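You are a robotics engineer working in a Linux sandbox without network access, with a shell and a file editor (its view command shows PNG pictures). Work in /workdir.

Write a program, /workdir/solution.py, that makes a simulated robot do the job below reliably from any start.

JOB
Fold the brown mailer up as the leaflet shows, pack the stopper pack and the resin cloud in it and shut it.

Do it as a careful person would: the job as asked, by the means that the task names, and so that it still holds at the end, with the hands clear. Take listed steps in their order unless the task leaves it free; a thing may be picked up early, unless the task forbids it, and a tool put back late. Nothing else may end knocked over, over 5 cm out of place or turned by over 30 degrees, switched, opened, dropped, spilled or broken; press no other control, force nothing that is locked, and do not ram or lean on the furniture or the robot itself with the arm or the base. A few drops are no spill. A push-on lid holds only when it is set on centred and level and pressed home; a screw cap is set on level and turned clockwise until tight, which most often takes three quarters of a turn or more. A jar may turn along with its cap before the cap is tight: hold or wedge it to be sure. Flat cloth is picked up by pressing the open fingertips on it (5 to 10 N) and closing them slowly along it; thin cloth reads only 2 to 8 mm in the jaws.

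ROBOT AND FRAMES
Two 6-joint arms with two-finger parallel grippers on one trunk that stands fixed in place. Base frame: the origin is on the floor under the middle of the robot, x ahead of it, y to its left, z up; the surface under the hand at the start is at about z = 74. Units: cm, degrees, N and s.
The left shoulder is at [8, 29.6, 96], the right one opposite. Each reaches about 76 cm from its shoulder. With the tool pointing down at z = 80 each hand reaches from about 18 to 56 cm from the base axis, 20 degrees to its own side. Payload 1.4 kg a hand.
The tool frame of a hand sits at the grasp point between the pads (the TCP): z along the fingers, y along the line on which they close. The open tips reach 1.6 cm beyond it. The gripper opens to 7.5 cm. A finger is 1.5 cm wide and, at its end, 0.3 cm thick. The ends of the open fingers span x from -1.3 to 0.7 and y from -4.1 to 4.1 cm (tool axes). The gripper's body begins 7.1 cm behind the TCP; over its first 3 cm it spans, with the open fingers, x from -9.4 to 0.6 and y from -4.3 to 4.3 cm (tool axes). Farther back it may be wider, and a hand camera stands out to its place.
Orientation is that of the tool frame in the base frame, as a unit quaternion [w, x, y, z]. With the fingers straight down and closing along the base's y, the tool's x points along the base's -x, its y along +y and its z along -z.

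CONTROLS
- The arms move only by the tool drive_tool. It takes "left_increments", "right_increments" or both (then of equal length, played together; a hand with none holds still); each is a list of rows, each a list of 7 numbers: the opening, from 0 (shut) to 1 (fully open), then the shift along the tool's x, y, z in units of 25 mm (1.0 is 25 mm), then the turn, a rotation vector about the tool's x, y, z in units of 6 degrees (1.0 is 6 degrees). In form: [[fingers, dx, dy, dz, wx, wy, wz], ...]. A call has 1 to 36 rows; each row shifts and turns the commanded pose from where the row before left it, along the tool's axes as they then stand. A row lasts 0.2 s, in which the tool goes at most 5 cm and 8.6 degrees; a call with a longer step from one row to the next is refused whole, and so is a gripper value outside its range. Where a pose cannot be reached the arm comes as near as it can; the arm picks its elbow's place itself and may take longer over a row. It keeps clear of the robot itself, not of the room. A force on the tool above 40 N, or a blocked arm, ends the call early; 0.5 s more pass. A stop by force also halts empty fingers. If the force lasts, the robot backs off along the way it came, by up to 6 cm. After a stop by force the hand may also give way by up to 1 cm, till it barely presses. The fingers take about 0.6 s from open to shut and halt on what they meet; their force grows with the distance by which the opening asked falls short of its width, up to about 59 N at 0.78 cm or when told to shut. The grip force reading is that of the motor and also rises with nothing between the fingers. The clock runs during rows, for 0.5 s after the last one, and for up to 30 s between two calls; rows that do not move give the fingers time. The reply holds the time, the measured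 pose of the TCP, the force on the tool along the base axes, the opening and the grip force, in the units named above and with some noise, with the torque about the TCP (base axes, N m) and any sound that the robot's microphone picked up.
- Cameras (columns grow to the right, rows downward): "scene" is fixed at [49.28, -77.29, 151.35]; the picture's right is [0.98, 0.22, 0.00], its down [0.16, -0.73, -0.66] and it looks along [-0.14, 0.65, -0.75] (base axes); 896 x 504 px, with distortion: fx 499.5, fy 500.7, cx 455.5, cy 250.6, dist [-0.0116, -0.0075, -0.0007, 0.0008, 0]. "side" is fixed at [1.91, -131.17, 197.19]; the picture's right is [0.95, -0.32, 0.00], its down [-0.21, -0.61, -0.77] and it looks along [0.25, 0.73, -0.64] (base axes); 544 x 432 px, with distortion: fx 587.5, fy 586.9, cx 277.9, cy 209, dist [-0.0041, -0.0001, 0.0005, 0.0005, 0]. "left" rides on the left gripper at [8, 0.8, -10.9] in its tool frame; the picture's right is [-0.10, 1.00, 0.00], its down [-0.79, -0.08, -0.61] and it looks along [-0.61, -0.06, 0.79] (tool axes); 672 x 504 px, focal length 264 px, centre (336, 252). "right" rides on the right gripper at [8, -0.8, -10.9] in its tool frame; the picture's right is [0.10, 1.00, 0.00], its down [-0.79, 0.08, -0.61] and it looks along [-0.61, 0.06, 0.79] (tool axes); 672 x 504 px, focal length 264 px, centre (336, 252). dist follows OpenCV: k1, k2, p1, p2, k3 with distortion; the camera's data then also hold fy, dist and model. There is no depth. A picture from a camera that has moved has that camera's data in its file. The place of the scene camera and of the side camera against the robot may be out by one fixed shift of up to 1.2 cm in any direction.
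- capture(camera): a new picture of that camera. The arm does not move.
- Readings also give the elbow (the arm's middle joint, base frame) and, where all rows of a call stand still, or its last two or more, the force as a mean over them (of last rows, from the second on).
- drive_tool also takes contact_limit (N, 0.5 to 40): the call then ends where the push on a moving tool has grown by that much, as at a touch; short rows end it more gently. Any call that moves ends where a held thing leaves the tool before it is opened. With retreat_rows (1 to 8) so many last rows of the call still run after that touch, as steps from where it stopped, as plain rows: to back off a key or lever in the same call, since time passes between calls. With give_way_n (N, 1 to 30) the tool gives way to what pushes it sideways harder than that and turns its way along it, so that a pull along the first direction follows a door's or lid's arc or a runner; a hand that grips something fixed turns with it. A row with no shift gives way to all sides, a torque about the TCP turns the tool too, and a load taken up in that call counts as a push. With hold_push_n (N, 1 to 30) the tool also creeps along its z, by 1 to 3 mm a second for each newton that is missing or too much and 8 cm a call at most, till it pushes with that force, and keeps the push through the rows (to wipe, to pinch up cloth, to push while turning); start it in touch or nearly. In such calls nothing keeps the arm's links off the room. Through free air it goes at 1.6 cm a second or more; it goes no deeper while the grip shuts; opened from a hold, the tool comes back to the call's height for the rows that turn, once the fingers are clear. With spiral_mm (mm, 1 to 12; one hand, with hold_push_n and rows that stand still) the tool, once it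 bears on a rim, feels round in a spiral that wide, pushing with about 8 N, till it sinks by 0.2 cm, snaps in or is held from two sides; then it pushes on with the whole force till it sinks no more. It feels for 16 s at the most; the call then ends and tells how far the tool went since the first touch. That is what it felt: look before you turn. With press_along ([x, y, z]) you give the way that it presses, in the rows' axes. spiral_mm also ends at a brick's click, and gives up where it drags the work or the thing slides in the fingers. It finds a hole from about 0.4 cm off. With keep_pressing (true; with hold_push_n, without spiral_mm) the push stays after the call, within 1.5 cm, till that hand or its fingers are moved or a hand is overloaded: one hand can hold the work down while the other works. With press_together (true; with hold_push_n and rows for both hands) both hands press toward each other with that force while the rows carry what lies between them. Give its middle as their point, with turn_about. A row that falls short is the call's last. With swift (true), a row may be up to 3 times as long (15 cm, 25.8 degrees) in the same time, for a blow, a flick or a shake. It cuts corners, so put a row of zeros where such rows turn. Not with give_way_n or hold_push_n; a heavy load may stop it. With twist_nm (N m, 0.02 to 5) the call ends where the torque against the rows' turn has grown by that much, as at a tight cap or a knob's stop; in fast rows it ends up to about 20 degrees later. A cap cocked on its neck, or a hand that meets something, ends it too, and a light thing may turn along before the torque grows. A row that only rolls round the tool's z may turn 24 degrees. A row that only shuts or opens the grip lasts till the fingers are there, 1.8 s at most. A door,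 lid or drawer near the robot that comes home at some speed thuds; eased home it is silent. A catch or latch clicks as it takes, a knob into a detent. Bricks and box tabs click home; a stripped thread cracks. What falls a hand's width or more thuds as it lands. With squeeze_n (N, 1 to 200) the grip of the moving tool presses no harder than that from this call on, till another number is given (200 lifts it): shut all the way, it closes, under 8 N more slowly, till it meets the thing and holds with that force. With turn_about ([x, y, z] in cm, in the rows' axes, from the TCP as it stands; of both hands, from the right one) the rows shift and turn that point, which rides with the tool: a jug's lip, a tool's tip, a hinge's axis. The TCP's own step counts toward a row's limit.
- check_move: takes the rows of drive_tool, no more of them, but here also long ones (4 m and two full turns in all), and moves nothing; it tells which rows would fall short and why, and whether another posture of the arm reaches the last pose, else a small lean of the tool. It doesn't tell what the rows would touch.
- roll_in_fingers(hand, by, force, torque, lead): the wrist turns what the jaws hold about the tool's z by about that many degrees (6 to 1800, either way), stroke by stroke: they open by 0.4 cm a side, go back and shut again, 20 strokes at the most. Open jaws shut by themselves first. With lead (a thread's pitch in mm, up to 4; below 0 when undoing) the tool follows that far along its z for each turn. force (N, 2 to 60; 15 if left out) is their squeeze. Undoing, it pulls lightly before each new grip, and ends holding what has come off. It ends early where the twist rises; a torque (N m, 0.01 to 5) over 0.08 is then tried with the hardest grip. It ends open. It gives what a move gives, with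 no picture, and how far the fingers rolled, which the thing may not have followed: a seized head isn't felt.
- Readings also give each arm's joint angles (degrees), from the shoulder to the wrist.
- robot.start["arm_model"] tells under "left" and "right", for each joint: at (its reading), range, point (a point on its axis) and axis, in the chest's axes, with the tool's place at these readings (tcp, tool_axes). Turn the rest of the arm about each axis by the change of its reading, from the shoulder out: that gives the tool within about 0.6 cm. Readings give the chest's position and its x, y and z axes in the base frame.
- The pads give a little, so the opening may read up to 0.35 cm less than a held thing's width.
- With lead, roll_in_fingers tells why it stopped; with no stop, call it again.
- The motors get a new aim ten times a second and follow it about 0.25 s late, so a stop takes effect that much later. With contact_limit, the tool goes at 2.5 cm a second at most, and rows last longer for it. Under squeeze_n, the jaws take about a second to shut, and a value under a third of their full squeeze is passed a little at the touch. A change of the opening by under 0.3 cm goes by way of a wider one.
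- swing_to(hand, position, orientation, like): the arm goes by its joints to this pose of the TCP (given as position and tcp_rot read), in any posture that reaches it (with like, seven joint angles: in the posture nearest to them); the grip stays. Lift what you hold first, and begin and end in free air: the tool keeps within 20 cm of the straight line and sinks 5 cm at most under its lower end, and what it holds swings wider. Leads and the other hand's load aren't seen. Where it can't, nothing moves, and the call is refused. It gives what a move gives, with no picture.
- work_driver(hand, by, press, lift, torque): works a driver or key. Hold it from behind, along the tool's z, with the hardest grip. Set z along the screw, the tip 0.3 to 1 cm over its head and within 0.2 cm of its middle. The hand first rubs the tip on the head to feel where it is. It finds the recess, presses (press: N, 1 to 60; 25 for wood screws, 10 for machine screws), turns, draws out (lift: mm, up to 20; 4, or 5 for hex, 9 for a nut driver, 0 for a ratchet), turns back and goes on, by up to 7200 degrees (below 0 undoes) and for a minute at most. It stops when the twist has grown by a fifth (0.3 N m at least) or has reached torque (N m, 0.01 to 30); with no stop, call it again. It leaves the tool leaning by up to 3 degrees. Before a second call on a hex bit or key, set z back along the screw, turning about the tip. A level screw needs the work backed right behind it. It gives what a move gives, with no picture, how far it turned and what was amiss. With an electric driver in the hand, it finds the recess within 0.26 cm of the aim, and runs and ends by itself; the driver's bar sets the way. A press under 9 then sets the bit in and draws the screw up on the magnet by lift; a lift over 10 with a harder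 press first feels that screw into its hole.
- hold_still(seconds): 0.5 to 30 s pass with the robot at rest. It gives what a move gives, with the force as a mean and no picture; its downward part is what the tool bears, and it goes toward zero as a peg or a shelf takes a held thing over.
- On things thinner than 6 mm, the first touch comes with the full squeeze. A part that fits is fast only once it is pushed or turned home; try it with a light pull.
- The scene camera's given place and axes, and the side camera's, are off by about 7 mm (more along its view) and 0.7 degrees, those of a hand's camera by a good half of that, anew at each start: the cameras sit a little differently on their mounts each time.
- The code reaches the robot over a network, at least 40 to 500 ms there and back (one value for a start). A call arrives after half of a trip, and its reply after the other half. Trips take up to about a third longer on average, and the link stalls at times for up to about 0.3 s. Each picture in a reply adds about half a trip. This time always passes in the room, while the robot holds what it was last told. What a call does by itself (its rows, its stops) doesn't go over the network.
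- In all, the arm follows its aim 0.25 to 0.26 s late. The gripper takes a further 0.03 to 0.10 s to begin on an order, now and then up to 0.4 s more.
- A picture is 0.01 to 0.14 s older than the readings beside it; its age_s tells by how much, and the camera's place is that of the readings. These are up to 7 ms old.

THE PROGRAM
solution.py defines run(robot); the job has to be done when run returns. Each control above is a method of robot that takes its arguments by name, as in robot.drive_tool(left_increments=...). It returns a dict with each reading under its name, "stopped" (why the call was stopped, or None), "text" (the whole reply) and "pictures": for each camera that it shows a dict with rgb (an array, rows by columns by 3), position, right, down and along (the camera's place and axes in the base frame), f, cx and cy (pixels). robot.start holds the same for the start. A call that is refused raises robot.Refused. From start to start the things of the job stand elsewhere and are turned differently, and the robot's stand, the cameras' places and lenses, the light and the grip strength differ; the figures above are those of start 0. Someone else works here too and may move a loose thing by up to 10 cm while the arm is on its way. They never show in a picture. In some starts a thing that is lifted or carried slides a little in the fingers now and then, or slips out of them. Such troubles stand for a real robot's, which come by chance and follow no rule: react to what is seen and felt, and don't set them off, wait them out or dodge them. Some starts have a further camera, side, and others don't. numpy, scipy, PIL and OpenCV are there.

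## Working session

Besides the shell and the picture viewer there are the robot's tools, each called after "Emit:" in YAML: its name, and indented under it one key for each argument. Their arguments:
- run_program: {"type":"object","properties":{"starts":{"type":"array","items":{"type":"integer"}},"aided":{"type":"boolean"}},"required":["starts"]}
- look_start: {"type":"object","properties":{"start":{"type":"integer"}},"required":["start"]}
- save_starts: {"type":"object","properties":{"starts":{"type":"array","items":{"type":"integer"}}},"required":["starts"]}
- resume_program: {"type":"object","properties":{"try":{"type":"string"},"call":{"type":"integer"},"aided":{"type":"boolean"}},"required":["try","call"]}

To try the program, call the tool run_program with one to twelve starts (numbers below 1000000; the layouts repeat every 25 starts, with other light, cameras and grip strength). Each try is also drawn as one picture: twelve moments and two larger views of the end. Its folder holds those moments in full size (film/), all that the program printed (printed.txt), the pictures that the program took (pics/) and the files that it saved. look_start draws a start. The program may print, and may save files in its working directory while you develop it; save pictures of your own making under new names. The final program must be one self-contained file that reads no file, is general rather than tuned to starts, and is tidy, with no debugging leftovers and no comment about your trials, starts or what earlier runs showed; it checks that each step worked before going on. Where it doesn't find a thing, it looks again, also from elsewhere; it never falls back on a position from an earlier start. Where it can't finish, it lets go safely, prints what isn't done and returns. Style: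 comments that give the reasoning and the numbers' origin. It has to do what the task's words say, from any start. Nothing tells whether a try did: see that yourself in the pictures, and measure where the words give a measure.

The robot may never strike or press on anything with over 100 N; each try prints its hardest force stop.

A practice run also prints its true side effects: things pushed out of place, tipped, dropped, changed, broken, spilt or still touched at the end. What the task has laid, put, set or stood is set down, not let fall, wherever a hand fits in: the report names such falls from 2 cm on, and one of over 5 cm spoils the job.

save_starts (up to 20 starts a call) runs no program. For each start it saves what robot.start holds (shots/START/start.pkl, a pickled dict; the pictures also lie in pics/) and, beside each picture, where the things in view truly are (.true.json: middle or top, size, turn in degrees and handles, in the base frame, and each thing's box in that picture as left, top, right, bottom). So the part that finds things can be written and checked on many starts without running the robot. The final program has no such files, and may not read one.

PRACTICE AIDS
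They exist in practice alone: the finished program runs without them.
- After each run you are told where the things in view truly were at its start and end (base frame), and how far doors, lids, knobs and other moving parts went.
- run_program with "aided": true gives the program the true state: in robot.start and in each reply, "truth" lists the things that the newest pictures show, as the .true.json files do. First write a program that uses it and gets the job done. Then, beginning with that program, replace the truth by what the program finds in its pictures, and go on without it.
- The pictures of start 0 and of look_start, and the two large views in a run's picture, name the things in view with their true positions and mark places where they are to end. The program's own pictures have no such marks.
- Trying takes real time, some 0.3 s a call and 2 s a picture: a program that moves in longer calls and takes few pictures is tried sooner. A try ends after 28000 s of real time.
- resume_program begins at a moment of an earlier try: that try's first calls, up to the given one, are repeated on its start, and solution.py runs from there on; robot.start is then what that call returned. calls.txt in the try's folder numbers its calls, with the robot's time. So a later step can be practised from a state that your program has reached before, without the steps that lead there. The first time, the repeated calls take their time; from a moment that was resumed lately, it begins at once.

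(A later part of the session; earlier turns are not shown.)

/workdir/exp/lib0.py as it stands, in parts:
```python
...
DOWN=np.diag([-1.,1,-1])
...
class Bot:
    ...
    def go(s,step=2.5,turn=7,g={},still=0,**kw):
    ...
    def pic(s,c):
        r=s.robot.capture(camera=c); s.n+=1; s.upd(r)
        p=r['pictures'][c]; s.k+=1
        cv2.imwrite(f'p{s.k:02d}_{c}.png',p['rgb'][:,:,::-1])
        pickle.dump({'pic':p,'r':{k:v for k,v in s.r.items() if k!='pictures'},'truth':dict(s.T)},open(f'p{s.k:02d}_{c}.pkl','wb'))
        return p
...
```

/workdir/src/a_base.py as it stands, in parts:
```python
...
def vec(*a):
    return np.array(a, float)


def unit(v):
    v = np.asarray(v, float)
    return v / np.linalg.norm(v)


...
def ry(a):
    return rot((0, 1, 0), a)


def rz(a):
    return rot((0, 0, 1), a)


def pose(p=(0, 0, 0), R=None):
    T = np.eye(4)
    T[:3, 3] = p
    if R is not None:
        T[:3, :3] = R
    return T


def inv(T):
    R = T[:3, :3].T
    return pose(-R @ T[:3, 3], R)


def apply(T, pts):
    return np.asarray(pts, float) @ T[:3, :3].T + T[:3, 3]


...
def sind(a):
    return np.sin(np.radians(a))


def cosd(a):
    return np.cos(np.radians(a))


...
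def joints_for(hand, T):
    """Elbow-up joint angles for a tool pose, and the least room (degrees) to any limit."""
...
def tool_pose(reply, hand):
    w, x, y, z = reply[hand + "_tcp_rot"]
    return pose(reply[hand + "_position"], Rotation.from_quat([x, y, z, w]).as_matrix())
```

Emit:
run_program:
  starts: [0]
  aided: true

```text
start 0: the program ran to its end; ended at 41 s after 31 calls; force stops 0; side effects: none; picture: runs/004_start0/film.png
truly, at the start (base frame, cm): brown mailer middle [44.7, 9.5, 74.1], turned -96.0 degrees; stopper pack middle [35.6, -30.9, 75.0], turned 92.0 degrees; brown mailer inside top [45.1, 9.5, 74.3], turned -96.0 degrees; resin cloud middle [40.2, 46.5, 74.9], turned -17.0 degrees; brown mailer right front ear middle [35.5, -0.4, 74.1], turned to -0.0 degrees (shut 90.0, open 0.0); brown mailer left front ear middle [37.7, 21.0, 74.1], turned to -0.0 degrees (shut 90.0, open 0.0); brown mailer right wall top middle [43.2, -5.9, 74.1], turned to -0.0 degrees (shut 90.0, open 0.0); brown mailer right outer wall middle [43.5, -2.4, 74.1], turned to -0.0 degrees (shut 90.0, open 0.0); brown mailer right inner wall middle [42.9, -9.3, 74.1], turned to -0.0 degrees (shut 90.0, open 0.0); brown mailer front wall middle [36.5, 10.3, 74.1], turned to 0.0 degrees (shut 90.0, open 0.0); brown mailer left outer wall middle [45.9, 21.5, 74.1], turned to -0.0 degrees (shut 90.0, open 0.0); brown mailer left wall top middle [46.3, 24.9, 74.1], turned to -0.0 degrees (shut 90.0, open 0.0); brown mailer left inner wall middle [46.6, 28.3, 74.1], turned to -0.0 degrees (shut 90.0, open 0.0); brown mailer right back ear middle [51.8, -2.0, 74.1], turned to 0.0 degrees (shut 90.0, open 0.0); brown mailer left back ear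 middle [53.9, 19.4, 74.1], turned to 0.0 degrees (shut 90.0, open 0.0); brown mailer back wall middle [53.0, 8.7, 74.1], turned to -0.0 degrees (shut 90.0, open 0.0)
truly, at the end (base frame, cm): brown mailer middle [44.7, 9.5, 74.1], turned -96.0 degrees; stopper pack middle [35.6, -30.9, 75.0], turned 92.0 degrees; brown mailer inside top [45.1, 9.5, 74.3], turned -96.0 degrees; resin cloud middle [40.2, 46.5, 74.9], turned -17.0 degrees; long gold ray middle [35.9, -50.7, 74.6], turned 93.0 degrees; long gold ray middle [41.1, -50.7, 74.6], turned 88.0 degrees; round mirror middle [47.5, -38.0, 74.7], turned -90.0 degrees; long gold ray middle [46.0, -50.7, 74.6], turned 91.0 degrees; long gold ray middle [51.1, -50.7, 74.6], turned 87.0 degrees; long gold ray middle [55.9, -50.7, 74.6], turned 92.0 degrees; long gold ray middle [61.0, -50.7, 74.6], turned 90.0 degrees; brown mailer right inner wall middle [42.9, -9.3, 74.1], turned to -0.0 degrees (shut 90.0, open 0.0); leaflet middle [70.3, -33.3, 88.7], turned -89.0 degrees; brown mailer left front ear middle [37.7, 21.0, 74.1], turned to -0.0 degrees (shut 90.0, open 0.0); brown mailer right wall top middle [43.2, -5.9, 74.1], turned to -0.0 degrees (shut 90.0, open 0.0); brown mailer left inner wall middle [46.6, 28.3, 74.1], turned to -0.0 degrees (shut 90.0, open 0.0)
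truly, parts that move: brown mailer right front ear turns from 90 (shut) to 0 (open) degrees: -0 at the start, -0 to -0 on the way, -0 at the end; brown mailer left front ear turns from 90 (shut) to 0 (open) degrees: -0 at the start, -0 to -0 on the way, -0 at the end; brown mailer right wall top turns from 90 (shut) to 0 (open) degrees: -0 at the start, -0 to -0 on the way, -0 at the end; brown mailer right outer wall turns from 90 (shut) to 0 (open) degrees: -0 at the start, -0 to -0 on the way, -0 at the end; brown mailer right inner wall turns from 90 (shut) to 0 (open) degrees: -0 at the start, -0 to -0 on the way, -0 at the end; brown mailer front wall turns from 90 (shut) to 0 (open) degrees: 0 at the start, 0 to 0 on the way, 0 at the end; brown mailer left outer wall turns from 90 (shut) to 0 (open) degrees: -0 at the start, -0 to -0 on the way, -0 at the end; brown mailer left wall top turns from 90 (shut) to 0 (open) degrees: -0 at the start, -0 to -0 on the way, -0 at the end
ees; no clear posture reaches the last pose from here)', 'truth': [{'name': 'brown mailer', 'centre': [44.7, 9.5, 74.1], 'size': [17.6, 10.3, 0.3], 'yaw': -96.0, 'tilt': 0, 'foot_top_z': [74.0, 74.3]}, {'name': 'stopper pack', 'centre': [35.6, -30.9, 75.0], 'size': [8.0, 4.5, 2.0], 'yaw': 92.0, 'tilt': 0, 'foot_top_z': [74.0, 76.0]}, {'name': 'brown mailer inside', 'top': [45.1, 9.5, 74.3], 'size': [13.2, 7.6], 'yaw': -96.0}, {'name': 'resin cloud', 'centre': [40.2, 46.5, 74.9], 'size': [8.2, 4.8, 1.8], 'yaw': -17.0, 'tilt': 0, 'foot_top_z': [74.0, 75.8]}, {'name': 'long gold ray', 'centre': [35.9, -50.7, 74.6], 'size': [9.9, 1.7, 1.2], 'yaw': 93.0, 'tilt': 0, 'foot_top_z': [74.0, 75.2]}, {'name': 'long gold ray', 'centre': [41.1, -50.7, 74.6], 'size': [9.9, 1.7, 1.2], 'yaw': 88.0, 'tilt':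 0, 'foot_top_z': [74.0, 75.2]}, {'name': 'round mirror', 'centre': [47.5, -38.0, 74.7], 'size': [5.8, 5.8, 1.4], 'yaw': -90.0, 'tilt': 0, 'foot_top_z': [74.0, 75.4]}, {'name': 'long gold ray', 'centre': [46.0, -50.7, 74.6], 'size': [9.9, 1.7, 1.2], 'yaw': 91.0, 'tilt': 0, 'foot_top_z': [74.0, 75.2]}, {'name': 'long gold ray', 'centre': [51.1, -50.7, 74.6], 'size': [9.9, 1.7, 1.2], 'yaw': 87.0, 'tilt': 0, 'foot_top_z': [74.0, 75.2]}, {'name': 'long gold ray', 'centre': [55.9, -50.7, 74.6], 'size': [9.9, 1.7, 1.2], 'yaw': 92.0, 'tilt': 0, 'foot_top_z': [74.0, 75.2]}, {'name': 'long gold ray', 'centre': [61.0, -50.7, 74.6], 'size': [9.9, 1.7, 1.2], 'yaw': 90.0, 'tilt': 0, 'foot_top_z': [74.0, 75.2]}, {'name': 'brown mailer right inner wall', 'centre': [42.9, -9.3, 74.1], 'handles': [[42.6, -11.6, 74.1]], 'moves': 'turns', 'axis': [-1.0, 0.1, 0.0], 'pivot': [43.2, -6.2, 74.1], 'now': -0.0, 'shut_open': [90.0, 0.0]}, {'name': 'leaflet', 'centre': [70.3, -33.3, 88.7], 'size': [42.0, 12.1, 29.5], 'yaw': -89.0, 'tilt': 0, 'foot_top_z': [74.0, 103.5]}, {'name': 'brown mailer left front ear', 'centre': [37.7, 21.0, 74.1], 'handles': [[38.2, 22.7, 74.1]], 'moves': 'turns', 'axis': [1.0, -0.1, 0.0], 'pivot': [37.2, 18.8, 74.1], 'now': -0.0, 'shut_open': [90.0, 0.0]}, {'name': 'brown mailer right wall top', 'centre': [43.2, -5.9, 74.1], 'moves': 'turns', 'axis': [-1.0, 0.1, 0.0], 'pivot': [43.2, -5.5, 74.1], 'now': -0.0, 'shut_open': [90.0, 0.0]}, {'name': 'brown mailer left inner wall', 'centre': [46.6, 28.3, 74.1], 'handles': [[46.8, 30.6, 74.1]], 'moves': 'turns', 'axis': [1.0, -0.1, 0.0], 'pivot': [46.3, 25.2, 74.1], 'now': -0.0, 'shut_open': [90.0, 0.0]}], 'pictures': {}}
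taken
```

```bash
cd /workdir; head -c 3000 runs/004_start0/printed.txt | cut -c1-250; ls runs/004_start0 runs/004_start0/pics| tr '\n' ' '; cat > mont <<'E'
#!/usr/bin/env python3
# mont out cols width files...
import sys,cv2,numpy as np,os
out,cols,w=sys.argv[1],int(sys.argv[2]),int(sys.argv[3])
ims=[]
for f in sys.argv[4:]:
    i=cv2.imread(f)
    if os.environ.get('CROP') and i.shape[1]>700:
        x0,y0,x1,y1=map(int,os.environ['CROP'].split(','));i=i[y0:y1,x0:x1]
    g=float(os.environ.get('G',0.8)); i=(255*(i/255.)**g).astype(np.uint8)
    i=cv2.resize(i,(w,int(i.shape[0]*w/i.shape[1])),interpolation=cv2.INTER_AREA if w<i.shape[1] else cv2.INTER_CUBIC); cv2.putText(i,os.path.basename(f)[:-4],(5,18),0,.55,(0,255,255),1); ims.append(i)
rows=[]
for k in range(0,len(ims),cols):
    r=ims[k:k+cols];h=max(i.shape[0] for i in r)
    r=[np.pad(i,((0,h-i.shape[0]),(0,0),(0,0))) for i in r]+[np.zeros((h,w,3),np.uint8)]*(cols-len(r)); rows.append(np.hstack(r))
cv2.imwrite(out,np.vstack(rows))
E
chmod +x mont; G=0.6 ./mont v/a.jpg 3 672 runs/004_start0/p0[1-9]*.png runs/004_start0/p1[0-2]*.png
```

```text
!!unreachable left -6.408317531628512 [-23.08  67.23 -76.24  94.41   1.96 -23.  ]
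1 2.7 left [50.14 10.5  92.51] err [0.14 0.5  0.51] [-2.04 -3.6  -0.66] F [-11.1, 5.4, -4.0] gap 7.51
1 2.7 right [ 31.94 -25.04  95.1 ] err [-0.06 -0.04  0.1 ] [-0.23  0.11 -0.23] F [-1.6, -0.4, -0.7] gap 7.51
   >> left hand out of reach, approached as far as the arm can: row 10 (row 10: joint 4 at its end (1 is at the shoulder); short by 2.0 cm and 0.0 degrees)
!!unreachable left -19.955414695633877 [-21.06  74.89 -76.24  86.68   1.79 -20.99]
3 4.2 left [53.67  9.69 90.18] err [-1.33 -0.31  4.18] [-3.67 -8.32 -0.05] F [-8.2, 3.0, -4.0] gap 7.51
   >> left hand out of reach, approached as far as the arm can: row 2 (row 2: joint 4 at its end (1 is at the shoulder); short by 1.0 cm and 0.0 degrees)
!!unreachable left -21.24904879869065 [-21.42  79.19 -76.24  53.95  12.09 -17.82]
5 6.4 left [63.09  9.13 88.51] err [-4.91  1.13  4.51] [-0.76 -0.28  0.12] F [-8.9, 4.1, -0.6] gap 7.51
!!unreachable left -17.454214543792773 [-24.83  57.08 -30.89  72.9   -4.18 -24.5 ]
7 9.7 left [37.15 11.44 85.95] err [-4.85  1.44  3.95] [ 0.07 -0.24 -0.47] F [6.0, -2.1, -0.4] gap 7.51
9 11.6 left [35.03 16.24 92.11] err [-4.97  1.24  4.11] [-0.46  0.    0.  ] F [2.7, -1.5, 0.0] gap 0.0
11 15.5 left [31.25 13.26 90.09] err [-4.75  1.26  4.09] [ 0.05 -0.56  0.12] F [1.8, -0.9, 0.7] gap 7.47
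12 17.8 right [36.01 -8.02 91.95] err [ 0.01 -0.02 -0.05] [ 0.46 -0.11  0.34] F [-7.0, -3.6, -1.6] gap 7.51
14 19.5 right [35.97 -7.99 91.98] err [-0.03  0.01 -0.02] [ 0.23 -0.11  0.  ] F [2.6, 1.7, 0.8] gap 0.0
16 23.2 right [35.98 -8.06 91.91] err [-0.02 -0.06 -0.09] [-0.08  0.24 -0.16] F [5.6, 5.2, 1.1] gap 7.51
18 24.9 right [35.99 -8.08 91.91] err [-0.01 -0.08 -0.09] [-0.08  0.08 -0.32] F [4.6, 3.8, 0.7] gap 3.03
20 26.4 right [36.07 -8.01 92.01] err [ 0.07 -0.01  0.01] [ 0.    0.16 -0.32] F [-3.3, -3.2, -1.7] gap 0.0
22 32.4 right [35.97 -8.03 91.9 ] err [-0.03 -0.03 -0.1 ] [-0.01  0.16  0.14] F [0.9, -1.6, -1.2] gap 7.51
24 34.1 right [35.94 -8.05 91.93] err [-0.06 -0.05 -0.07] [-0.   -0.    0.14] F [4.8, 1.8, 0.7] gap 0.0
STOP stopped in row 17 (left hand): the arm was blocked (forearm on something outside); the commanded pose is now the measured one
27 39.3 left [19.31 48.63 99.06] err [-5.69 -1.37  4.06] [-4.24  1.83 -3.44] F [5.8, -4.2, 2.2] gap 7.47
27 39.3 right [ 31.81 -39.98  94.91] err [-0.19  0.02 -0.09] [-0.23 -0.23 -0.34] F [-0.6, -0.9, 0.4] gap 0.0
   >> the left forearm leant on something, up to 39 N
   >> hardest press of base, trunk or arm so far: 31 N
   >> stops so far: 1
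   >> stopped in row 17 (left hand): the arm was blocked (forearm on something outside); the commanded pose is now the measured one
{'stopped': None, 'text': 'right hand would fall short: row 1 (row 1: joint 4 at its end (1 is at the shoulder); short by 34.8 cm and 0.0 degrees; no clear posture reaches the last pose from here)', 'right hand would fall short': 'row 1 (row 1: joint
runs/004_start0: calls.txt film film.png p01_left.pkl p01_left.png p02_left.pkl p02_left.png p03_left.pkl p03_left.png p04_left.pkl p04_left.png p05_left.pkl p05_left.png p06_left.pkl p06_left.png p07_left.pkl p07_left.png p08_left.pkl p08_left.png p09_left.pkl p09_left.png p10_left.pkl p10_left.png p11_left.pkl p11_left.png p12_left.pkl p12_left.png p13_scene.pkl p13_scene.png p14_scene.pkl p14_scene.png p15_side.pkl p15_side.png pics printed.txt solution.py  runs/004_start0/pics: 000_left.json 000_left.png 000_right.json 000_right.png 000_scene.json 000_scene.png 000_side.json 000_side.png 002_left.json 002_left.png 004_left.json 004_left.png 007_left.json 007_left.png 009_left.json 009_left.png 012_left.json 012_left.png 016_left.json 016_left.png 018_left.json 018_left.png 021_left.json 021_left.png 023_left.json 023_left.png 025_left.json 025_left.png 028_left.json 028_left.png 030_left.json 030_left.png 031_scene.json 031_scene.png 033_scene.json 033_scene.png 034_side.json 034_side.png 036_side.json 036_side.png 
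```

View /workdir/v/a.jpg

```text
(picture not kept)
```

```bash
cd /workdir; sed -i '1i import builtins\n_log=open("log.txt","w")\ndef print(*a,**k): builtins.print(*a,file=_log,flush=True,**k)' exp/lib0.py
cat > exp/e1.py <<'E'
def views(c):
    P=np.array(c['position']);r=np.array(c['right']);d=np.array(c['down']);a=np.array(c['along'])
    out=[]
    for x in (-d,a,d):
        z=r; y=np.cross(z,x)
        R=Rotation.from_matrix(np.array([x,y,z]).T).as_matrix()
        out.append(pose(P+a*38+r*9+x*4.4,R))
    return out
def run(robot):
    b=Bot(robot)
    b.go(right=pose([35,-30,100],ry(-30)@DOWN))
    for T in views(robot.start['pictures']['scene']):
        if joints_for('right',T)[1]<2: continue
        for g in (1,0):
            b.go(right=T,g={'right':g},still=2); b.pic('scene')
    b.go(right=pose([35,-30,100],ry(-30)@DOWN))
    for p,t in (([45,9,92],-5),([53,8,86],-15),([62,8,84],-35),([62,16,84],-35),([46,22,84],0),([40,20,82],0)):
        T=pose(p,ry(t)@DOWN)
        if joints_for('left',T)[1]>1: b.go(left=T); b.pic('left')
E
./mk src/a_base.py exp/lib0.py exp/e1.py; python3 -c "
from solution import *
import builtins,json
for T in views(json.load(open('start0/pics/000_scene.json'))): builtins.print(joints_for('right',T))
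for p,t in (([45,9,92],-5),([53,8,86],-15),([62,8,84],-35),([62,16,84],-35),([46,22,84],0),([40,20,82],0)): builtins.print(joints_for('left',pose(p,ry(t)@DOWN)))
"
```

```text
(array([-38.83,   9.45,   2.45, -11.91,  51.46, 131.43]), np.float64(-13.431091222835533))
(array([-38.83,   9.45,   2.45, -11.91,  51.46,  41.43]), np.float64(36.54261038697529))
(array([-38.83,   9.45,   2.45, -11.91,  51.46, -48.57]), np.float64(36.5411841593811))
(array([-26.6 ,  46.64, -37.88,  76.77,   2.24, -26.51]), np.float64(11.227793849696752))
(array([-25.11,  60.2 , -49.33,  65.49,   6.31, -24.35]), np.float64(8.497782677398916))
(array([-23.72,  62.99, -45.56,  39.91,  13.34, -19.8 ]), np.float64(11.02929260050604))
(array([-15.62,  53.48, -27.29,  29.82,   8.89, -12.9 ]), np.float64(27.818077101368274))
(array([-10.21,  45.27, -16.46,  61.19,   0.  , -10.21]), np.float64(26.80883303115563))
(array([-14.6 ,  35.27,   5.68,  49.05,   0.  , -14.6 ]), np.float64(38.94732457332262))
```

Emit:
run_program:
  starts: [0]
  aided: true

```text
start 0: the program ran to its end; ended at 33 s after 22 calls; force stops 0; side effects: none; picture: runs/005_start0/film.png
truly, at the start (base frame, cm): brown mailer middle [44.7, 9.5, 74.1], turned -96.0 degrees; stopper pack middle [35.6, -30.9, 75.0], turned 92.0 degrees; brown mailer inside top [45.1, 9.5, 74.3], turned -96.0 degrees; resin cloud middle [40.2, 46.5, 74.9], turned -17.0 degrees; brown mailer right front ear middle [35.5, -0.4, 74.1], turned to -0.0 degrees (shut 90.0, open 0.0); brown mailer left front ear middle [37.7, 21.0, 74.1], turned to -0.0 degrees (shut 90.0, open 0.0); brown mailer right wall top middle [43.2, -5.9, 74.1], turned to -0.0 degrees (shut 90.0, open 0.0); brown mailer right outer wall middle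 [43.5, -2.4, 74.1], turned to -0.0 degrees (shut 90.0, open 0.0); brown mailer right inner wall middle [42.9, -9.3, 74.1], turned to -0.0 degrees (shut 90.0, open 0.0); brown mailer front wall middle [36.5, 10.3, 74.1], turned to 0.0 degrees (shut 90.0, open 0.0); brown mailer left outer wall middle [45.9, 21.5, 74.1], turned to -0.0 degrees (shut 90.0, open 0.0); brown mailer left wall top middle [46.3, 24.9, 74.1], turned to -0.0 degrees (shut 90.0, open 0.0); brown mailer left inner wall middle [46.6, 28.3, 74.1], turned to -0.0 degrees (shut 90.0, open 0.0); brown mailer right back ear middle [51.8, -2.0, 74.1], turned to 0.0 degrees (shut 90.0, open 0.0); brown mailer left back ear middle [53.9, 19.4, 74.1], turned to 0.0 degrees (shut 90.0, open 0.0); brown mailer back wall middle [53.0, 8.7, 74.1], turned to -0.0 degrees (shut 90.0, open 0.0)
truly, at the end (base frame, cm): brown mailer middle [44.7, 9.5, 74.1], turned -96.0 degrees; stopper pack middle [35.6, -30.9, 75.0], turned 92.0 degrees; brown mailer inside top [45.1, 9.5, 74.3], turned -96.0 degrees; resin cloud middle [40.2, 46.5, 74.9], turned -17.0 degrees; brown mailer left front ear middle [37.7, 21.0, 74.1], turned to -0.0 degrees (shut 90.0, open 0.0); brown mailer left outer wall middle [45.9, 21.5, 74.1], turned to -0.0 degrees (shut 90.0, open 0.0); brown mailer left wall top middle [46.3, 24.9, 74.1], turned to -0.0 degrees (shut 90.0, open 0.0); brown mailer left inner wall middle [46.6, 28.3, 74.1], turned to -0.0 degrees (shut 90.0, open 0.0); brown mailer front wall middle [36.5, 10.3, 74.1], turned to 0.0 degrees (shut 90.0, open 0.0); brown mailer left back ear middle [53.9, 19.4, 74.1], turned to 0.0 degrees (shut 90.0, open 0.0); brown mailer back wall middle [53.0, 8.7, 74.1], turned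 to -0.0 degrees (shut 90.0, open 0.0); brown mailer right front ear middle [35.5, -0.4, 74.1], turned to -0.0 degrees (shut 90.0, open 0.0); brown mailer left lid wing middle [62.1, 17.8, 74.1], turned to 0.0 degrees (shut 90.0, open 0.0); brown mailer right outer wall middle [43.5, -2.4, 74.1], turned to -0.0 degrees (shut 90.0, open 0.0); brown mailer lid middle [61.1, 7.9, 74.1], turned to -0.0 degrees (shut 90.0, open 0.0); brown mailer right back ear middle [51.8, -2.0, 74.1], turned to 0.0 degrees (shut 90.0, open 0.0)
truly, parts that move: brown mailer right front ear turns from 90 (shut) to 0 (open) degrees: -0 at the start, -0 to -0 on the way, -0 at the end; brown mailer left front ear turns from 90 (shut) to 0 (open) degrees: -0 at the start, -0 to -0 on the way, -0 at the end; brown mailer right wall top turns from 90 (shut) to 0 (open) degrees: -0 at the start, -0 to -0 on the way, -0 at the end; brown mailer right outer wall turns from 90 (shut) to 0 (open) degrees: -0 at the start, -0 to -0 on the way, -0 at the end; brown mailer right inner wall turns from 90 (shut) to 0 (open) degrees: -0 at the start, -0 to -0 on the way, -0 at the end; brown mailer front wall turns from 90 (shut) to 0 (open) degrees: 0 at the start, 0 to 0 on the way, 0 at the end; brown mailer left outer wall turns from 90 (shut) to 0 (open) degrees: -0 at the start, -0 to -0 on the way, -0 at the end; brown mailer left wall top turns from 90 (shut) to 0 (open) degrees: -0 at the start, -0 to -0 on the way, -0 at the end
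```

```bash
cd /workdir; cat > src/b_cam.py <<'E'


class Picture:
    """A picture with its camera: T is the camera's pose (x right, y down, z along)."""

    def __init__(self, data):
        self.rgb = np.ascontiguousarray(data["rgb"], np.uint8)
        self.h, self.w = self.rgb.shape[:2]
        u, _, vt = np.linalg.svd(np.array([data["right"], data["down"], data["along"]], float).T)
        self.T = pose(data["position"], u @ vt)
        self.f = vec(data["f"], data.get("fy", data["f"]))
        self.c = vec(data["cx"], data["cy"])
        self.dist = np.array(data.get("dist", np.zeros(5)), float)

    def pixels(self, P):
        """Pixels of points given in the camera's frame."""
        z = np.maximum(P[..., 2], 0.5)
        x, y = np.clip(P[..., 0] / z, -20, 20), np.clip(P[..., 1] / z, -20, 20)
        if self.dist.any():
            k1, k2, p1, p2, k3 = self.dist
            r2 = np.minimum(x * x + y * y, 2.0)
            k = 1 + r2 * (k1 + r2 * (k2 + r2 * k3))
            x, y = (x * k + 2 * p1 * x * y + p2 * (r2 + 2 * x * x),
                    y * k + p1 * (r2 + 2 * y * y) + 2 * p2 * x * y)
        return np.stack([x, y], -1) * self.f + self.c - 0.5

    def project(self, P, T=None):
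        return self.pixels(apply(inv(self.T if T is None else T), P))
E
cat > /tmp/a.py <<'E'
exec(open('src/a_base.py').read());exec(open('src/b_cam.py').read())
import pickle
ims=[]
for k in (1,2,3,4):
    d=pickle.load(open(f'runs/005_start0/p0{k}_scene.pkl','rb')); p=Picture(d['pic']); T=tool_pose(d['r'],'right')
    zz,aa=np.meshgrid(np.arange(-24,4,1/28),np.arange(-12,12,1/28))
    P=np.stack([aa*0-0.3,aa,zz],-1) if k<3 else np.stack([aa,aa*0,zz],-1)
    uv=p.project(apply(T,P)).astype(np.float32)
    im=cv2.remap(p.rgb[:,:,::-1].copy(),uv,None,cv2.INTER_CUBIC); im=(255*(im/255)**.5).astype(np.uint8)
    for z in range(-24,4,2): cv2.putText(im,str(z),((z+24)*28-5,12),0,.4,(0,255,255)); 
    for a in range(-12,12,2):
        cv2.putText(im,str(a),(0,(a+12)*28+4),0,.4,(0,255,255))
        for z in range(-24,4,2): cv2.circle(im,((z+24)*28,(a+12)*28),1,(0,0,255),-1)
    ims.append(im)
cv2.imwrite('v/a.jpg',np.vstack([np.hstack(ims[:2]),np.hstack(ims[2:])]))
E
python3 /tmp/a.py; cat runs/005_start0/log.txt
```

```text
1 3.1 right [ 34.96 -30.2  100.01] err [-0.04 -0.2   0.01] [ 0.06  0.2  -0.22] F [3.8, 0.9, 2.6] gap 7.51
2 6.8 right [ 51.91 -47.83 119.59] err [-0.02  0.11  0.03] [-0.04  0.22 -0.13] F [-3.5, 3.6, -2.6] gap 7.51
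4 8.9 right [ 51.93 -47.82 119.65] err [-0.    0.12  0.09] [ 0.05  0.05 -0.11] F [1.0, -0.6, 2.0] gap 0.0
6 13.0 right [ 53.29 -53.99 119.9 ] err [ 0.    0.02 -0.05] [ 0.45  0.17 -0.12] F [1.2, -0.7, 0.7] gap 7.47
8 15.1 right [ 53.25 -54.04 119.95] err [-0.04 -0.03  0.  ] [ 0.28  0.08 -0.09] F [1.0, -0.5, -0.3] gap 0.0
10 19.4 right [ 35.12 -30.03 100.14] err [ 0.12 -0.03  0.14] [ 0.19 -0.38  0.17] F [-3.7, 0.0, -3.3] gap 0.0
11 22.0 left [45.08  8.89 92.11] err [ 0.08 -0.11  0.11] [-0.68 -0.16 -0.26] F [-7.7, 4.5, -1.7] gap 7.51
13 24.1 left [52.97  7.95 86.06] err [-0.03 -0.05  0.06] [-0.36 -0.06  0.07] F [3.9, -2.0, 0.1] gap 7.51
15 26.0 left [61.96  7.96 83.94] err [-0.04 -0.04 -0.06] [-0.33  0.2  -0.1 ] F [-12.9, 5.8, 0.2] gap 7.51
17 27.9 left [61.93 15.94 83.73] err [-0.07 -0.06 -0.27] [0.26 0.45 0.32] F [11.9, -4.4, -1.4] gap 7.51
19 30.4 left [46.15 21.86 83.97] err [ 0.15 -0.14 -0.03] [ 0.11 -0.23  0.11] F [-1.6, -0.2, -0.8] gap 7.51
21 32.1 left [39.93 20.   81.79] err [-0.07  0.   -0.21] [ 0.    0.23 -0.46] F [6.2, -1.2, -2.3] gap 7.51
```

View /workdir/v/a.jpg

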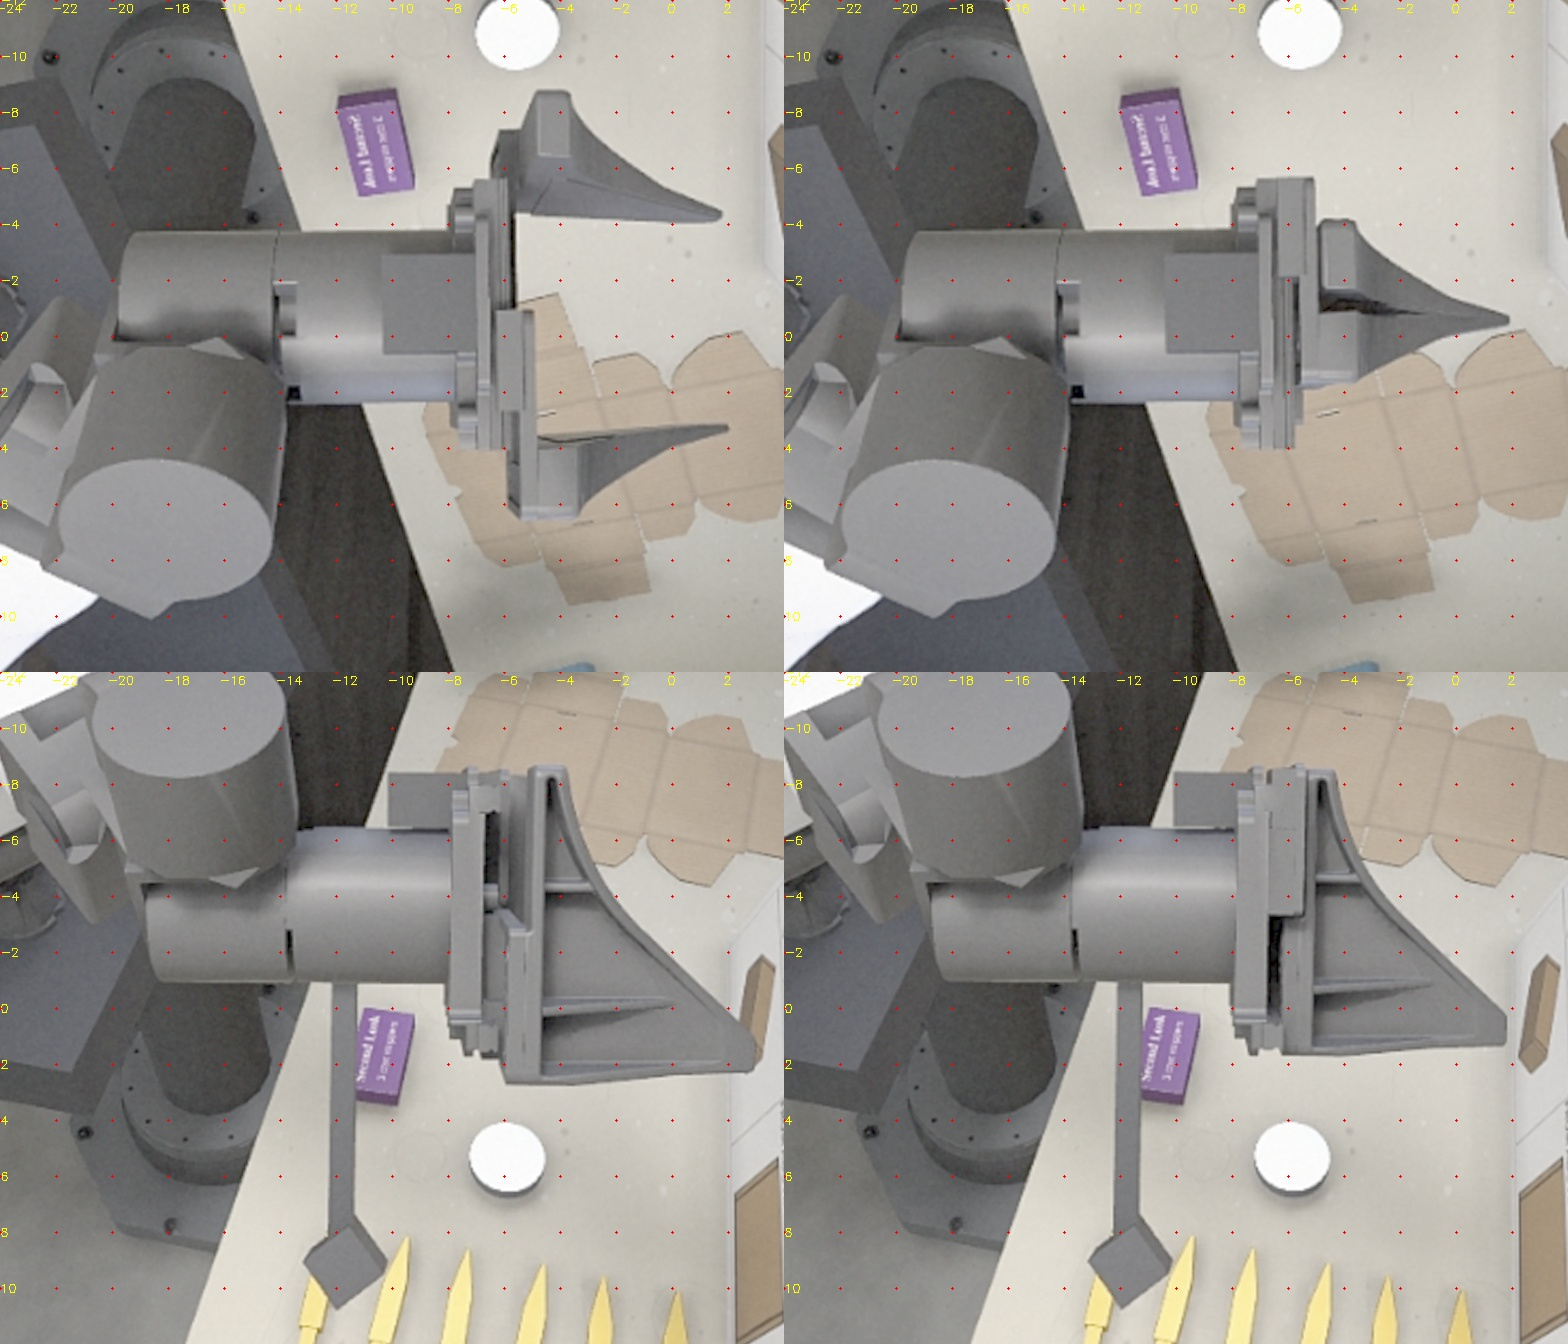

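```bash
cd /workdir; cat > /tmp/a.py <<'E'
exec(open('src/a_base.py').read());exec(open('src/b_cam.py').read())
import pickle,json,glob,collections
np.set_printoptions(precision=2,suppress=True)
D=collections.defaultdict(list)
for s in range(25):
    T={}
    for f in glob.glob(f'shots/{s}/pics/*.true.json'):
        for t in json.load(open(f))['things']: T[t['name']]=t
    m=T['brown mailer'];B=inv(pose(m['centre'],rz(m['yaw'])))
    for n,t in T.items():
        if 'moves' in t: D[n].append(np.hstack([apply(B,t['pivot'])[:2],apply(B,t['centre'])[:2],apply(B,t.get('handles',[m['centre']])[0])[:2]]))
for n in sorted(D): print(n,len(D[n]),np.mean(D[n],0))
ims=[]
for f in ('004_start0/p04_left','004_start0/p01_left','005_start0/p06_left','005_start0/p09_left'):
    d=pickle.load(open(f'runs/{f}.pkl','rb')); p=Picture(d['pic']); T=pose([44.7,9.5,74.3],rz(-96))
    S=16
    uu,vv=np.meshgrid(np.arange(-24,24,1/S),np.arange(30,-14,-1/S))
    uv=p.project(apply(T,np.stack([uu,vv,uu*0],-1))).astype(np.float32)
    im=cv2.remap(p.rgb[:,:,::-1].copy(),uv,None,cv2.INTER_CUBIC)
    ims.append(im)
cv2.imwrite('v/a.jpg',np.vstack([np.hstack(ims[:2]),np.hstack(ims[2:])]))
E
python3 /tmp/a.py
```

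```text
brown mailer back wall 22 [ 0.01  5.15  0.    8.31  0.   -0.  ]
brown mailer front wall 22 [-0.   -5.16 -0.   -8.27  0.    0.  ]
brown mailer left back ear 20 [ -8.49   8.38 -10.76   8.15 -12.43   7.77]
brown mailer left front ear 25 [ -8.5   -8.38 -10.75  -8.15 -12.44  -7.78]
brown mailer left inner wall 21 [-15.8    0.01 -18.88   0.01 -21.22  -0.  ]
brown mailer left lid wing 12 [ -7.67  16.3   -9.98  16.46 -12.28  17.43]
brown mailer left outer wall 24 [ -8.83   0.01 -12.    -0.     0.     0.  ]
brown mailer left wall top 21 [-15.14   0.01 -15.48   0.01  -0.     0.  ]
brown mailer lid 9 [ 0.02 11.46 -0.   16.45  0.   -0.  ]
brown mailer right back ear 13 [ 8.51  8.37 10.77  8.14 12.46  7.75]
brown mailer right front ear 18 [ 8.49 -8.39 10.75 -8.17 12.44 -7.78]
brown mailer right inner wall 14 [15.81 -0.03 18.87 -0.03 21.22 -0.03]
brown mailer right lid wing 7 [ 7.71 16.26 10.02 16.41 12.32 17.39]
brown mailer right outer wall 19 [ 8.84  0.   11.99 -0.01  0.    0.  ]
brown mailer right wall top 17 [15.13  0.   15.49  0.    0.   -0.  ]
brown mailer tuck flap 5 [ 0.1  21.43  0.1  24.22  0.11 26.22]
```

View /workdir/v/a.jpg

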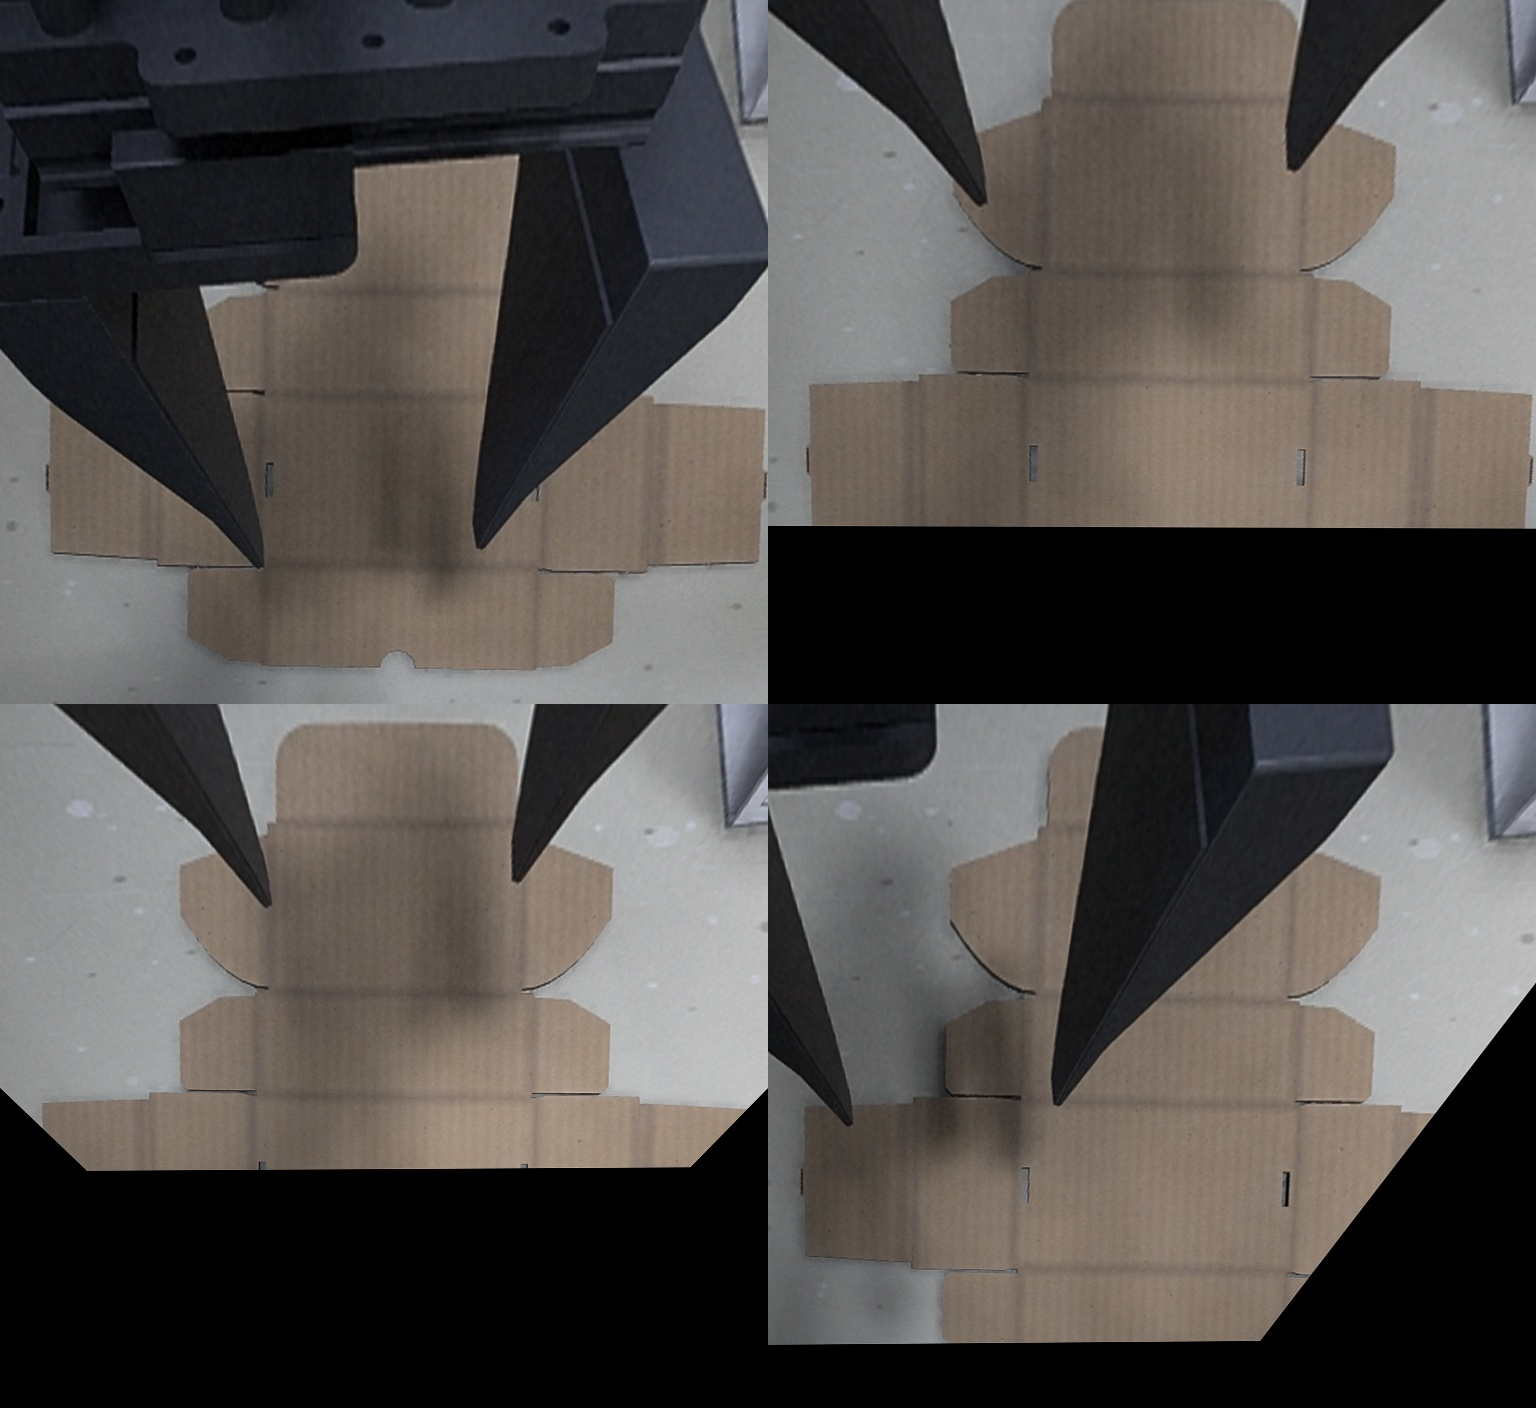

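```bash
cd /workdir; cat >> exp/lib0.py <<'E'
def ori(z,x):
    z=unit(z); x=np.array(x,float); x=unit(x-z*(x@z)); return np.array([x,np.cross(z,x),z]).T
def tip(p,R,pt=(0,0,1.6)): return pose(np.array(p,float)-R@np.array(pt,float),R)
def lean(az,t): return vec(sind(t)*cosd(az),sind(t)*sind(az),-cosd(t))
def boxT(b):
    m=b.T['brown mailer']; return pose([*m['centre'][:2],74],rz(m['yaw']))
E
cat > exp/e1.py <<'E'
def run(robot):
    b=Bot(robot); B=boxT(b)
    Rr=ori(lean(150,30),-lean(150,90))
    Rl=ori(lean(90,20),(-1,0,0)); pt=(0,-0.75*np.sign(Rl[1,1]),1.6)
    b.go(right=B@tip((6,2,6),Rr),left=B@tip((-6,-13,6),Rl,pt),g={'right':.6,'left':.2})
    b.go(right=B@tip((6,2,1.5),Rr),left=B@tip((-6,-13,1.5),Rl,pt))
    for z in (1.1,.8,.5,.2,-.1,-.4,-.7):
        b.go(right=B@tip((6,2,z),Rr),left=B@tip((-6,-13,z),Rl,pt))
    b.pic('scene'); b.pic('left')
    for i in range(2): b.go(g={'right':.6,'left':.2},still=10)
E
./mk src/a_base.py exp/lib0.py exp/e1.py; cat > last <<'E'
#!/bin/bash
ls -d /workdir/runs/* | tail -${1:-1} | head -1
E
chmod +x last
```

```text
(no output)
```

Emit:
run_program:
  starts: [0]
  aided: true

```text
start 0: the program ran to its end; ended at 18 s after 13 calls; force stops 0; side effects: mailer is still touched; picture: runs/006_start0/film.png
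truly, at the start (base frame, cm): brown mailer middle [44.7, 9.5, 74.1], turned -96.0 degrees; stopper pack middle [35.6, -30.9, 75.0], turned 92.0 degrees; brown mailer inside top [45.1, 9.5, 74.3], turned -96.0 degrees; resin cloud middle [40.2, 46.5, 74.9], turned -17.0 degrees; brown mailer right front ear middle [35.5, -0.4, 74.1], turned to -0.0 degrees (shut 90.0, open 0.0); brown mailer left front ear middle [37.7, 21.0, 74.1], turned to -0.0 degrees (shut 90.0, open 0.0); brown mailer right wall top middle [43.2, -5.9, 74.1], turned to -0.0 degrees (shut 90.0, open 0.0); brown mailer right outer wall middle [43.5, -2.4, 74.1], turned to -0.0 degrees (shut 90.0, open 0.0); brown mailer right inner wall middle [42.9, -9.3, 74.1], turned to -0.0 degrees (shut 90.0, open 0.0); brown mailer front wall middle [36.5, 10.3, 74.1], turned to 0.0 degrees (shut 90.0, open 0.0); brown mailer left outer wall middle [45.9, 21.5, 74.1], turned to -0.0 degrees (shut 90.0, open 0.0); brown mailer left wall top middle [46.3, 24.9, 74.1], turned to -0.0 degrees (shut 90.0, open 0.0); brown mailer left inner wall middle [46.6, 28.3, 74.1], turned to -0.0 degrees (shut 90.0, open 0.0); brown mailer right back ear middle [51.8, -2.0, 74.1], turned to 0.0 degrees (shut 90.0, open 0.0); brown mailer left back ear middle [53.9, 19.4, 74.1], turned to 0.0 degrees (shut 90.0, open 0.0); brown mailer back wall middle [53.0, 8.7, 74.1], turned to -0.0 degrees (shut 90.0, open 0.0)
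truly, at the end (base frame, cm): brown mailer middle [44.8, 9.6, 74.1], turned -96.0 degrees; stopper pack middle [35.6, -30.9, 75.0], turned 92.0 degrees; brown mailer inside top [45.2, 9.5, 74.3], turned -96.0 degrees; resin cloud middle [40.2, 46.5, 74.9], turned -17.0 degrees; brown mailer right outer wall middle [43.6, -2.4, 74.1], turned to 0.1 degrees (shut 90.0, open 0.0); brown mailer left front ear middle [37.7, 21.1, 74.2], turned to -0.0 degrees (shut 90.0, open 0.0); brown mailer right back ear middle [51.8, -1.9, 74.1], turned to 0.1 degrees (shut 90.0, open 0.0); brown mailer right wall top middle [43.2, -5.9, 74.2], turned to -0.0 degrees (shut 90.0, open 0.0); brown mailer front wall middle [36.5, 10.4, 74.2], turned to 0.0 degrees (shut 90.0, open 0.0); brown mailer back wall middle [53.1, 8.7, 74.1], turned to 0.0 degrees (shut 90.0, open 0.0); brown mailer right front ear middle [35.6, -0.3, 74.2], turned to 0.0 degrees (shut 90.0, open 0.0); brown mailer right inner wall middle [42.9, -9.2, 74.2], turned to -0.0 degrees (shut 90.0, open 0.0); brown mailer left outer wall middle [46.0, 21.5, 74.2], turned to -0.0 degrees (shut 90.0, open 0.0); brown mailer right lid wing middle [60.1, -2.0, 74.2], turned to 0.0 degrees (shut 90.0, open 0.0); brown mailer left wall top middle [46.3, 25.0, 74.2], turned to -0.0 degrees (shut 90.0, open 0.0); brown mailer lid middle [61.1, 7.9, 74.2], turned to -0.0 degrees (shut 90.0, open 0.0)
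truly, parts that move: brown mailer right front ear turns from 90 (shut) to 0 (open) degrees: -0 at the start, -0 to -0 on the way, 0 at the end; brown mailer left front ear turns from 90 (shut) to 0 (open) degrees: -0 at the start, -0 to -0 on the way, -0 at the end; brown mailer right wall top turns from 90 (shut) to 0 (open) degrees: -0 at the start, -0 to -0 on the way, -0 at the end; brown mailer right outer wall turns from 90 (shut) to 0 (open) degrees: -0 at the start, -0 to 0.1 on the way, 0.1 at the end; brown mailer right inner wall turns from 90 (shut) to 0 (open) degrees: -0 at the start, -0 to -0 on the way, -0 at the end; brown mailer front wall turns from 90 (shut) to 0 (open) degrees: 0 at the start, 0 to 0 on the way, 0 at the end; brown mailer left outer wall turns from 90 (shut) to 0 (open) degrees: -0 at the start, -0 to -0 on the way, -0 at the end; brown mailer left wall top turns from 90 (shut) to 0 (open) degrees: -0 at the start, -0 to -0 on the way, -0 at the end
```

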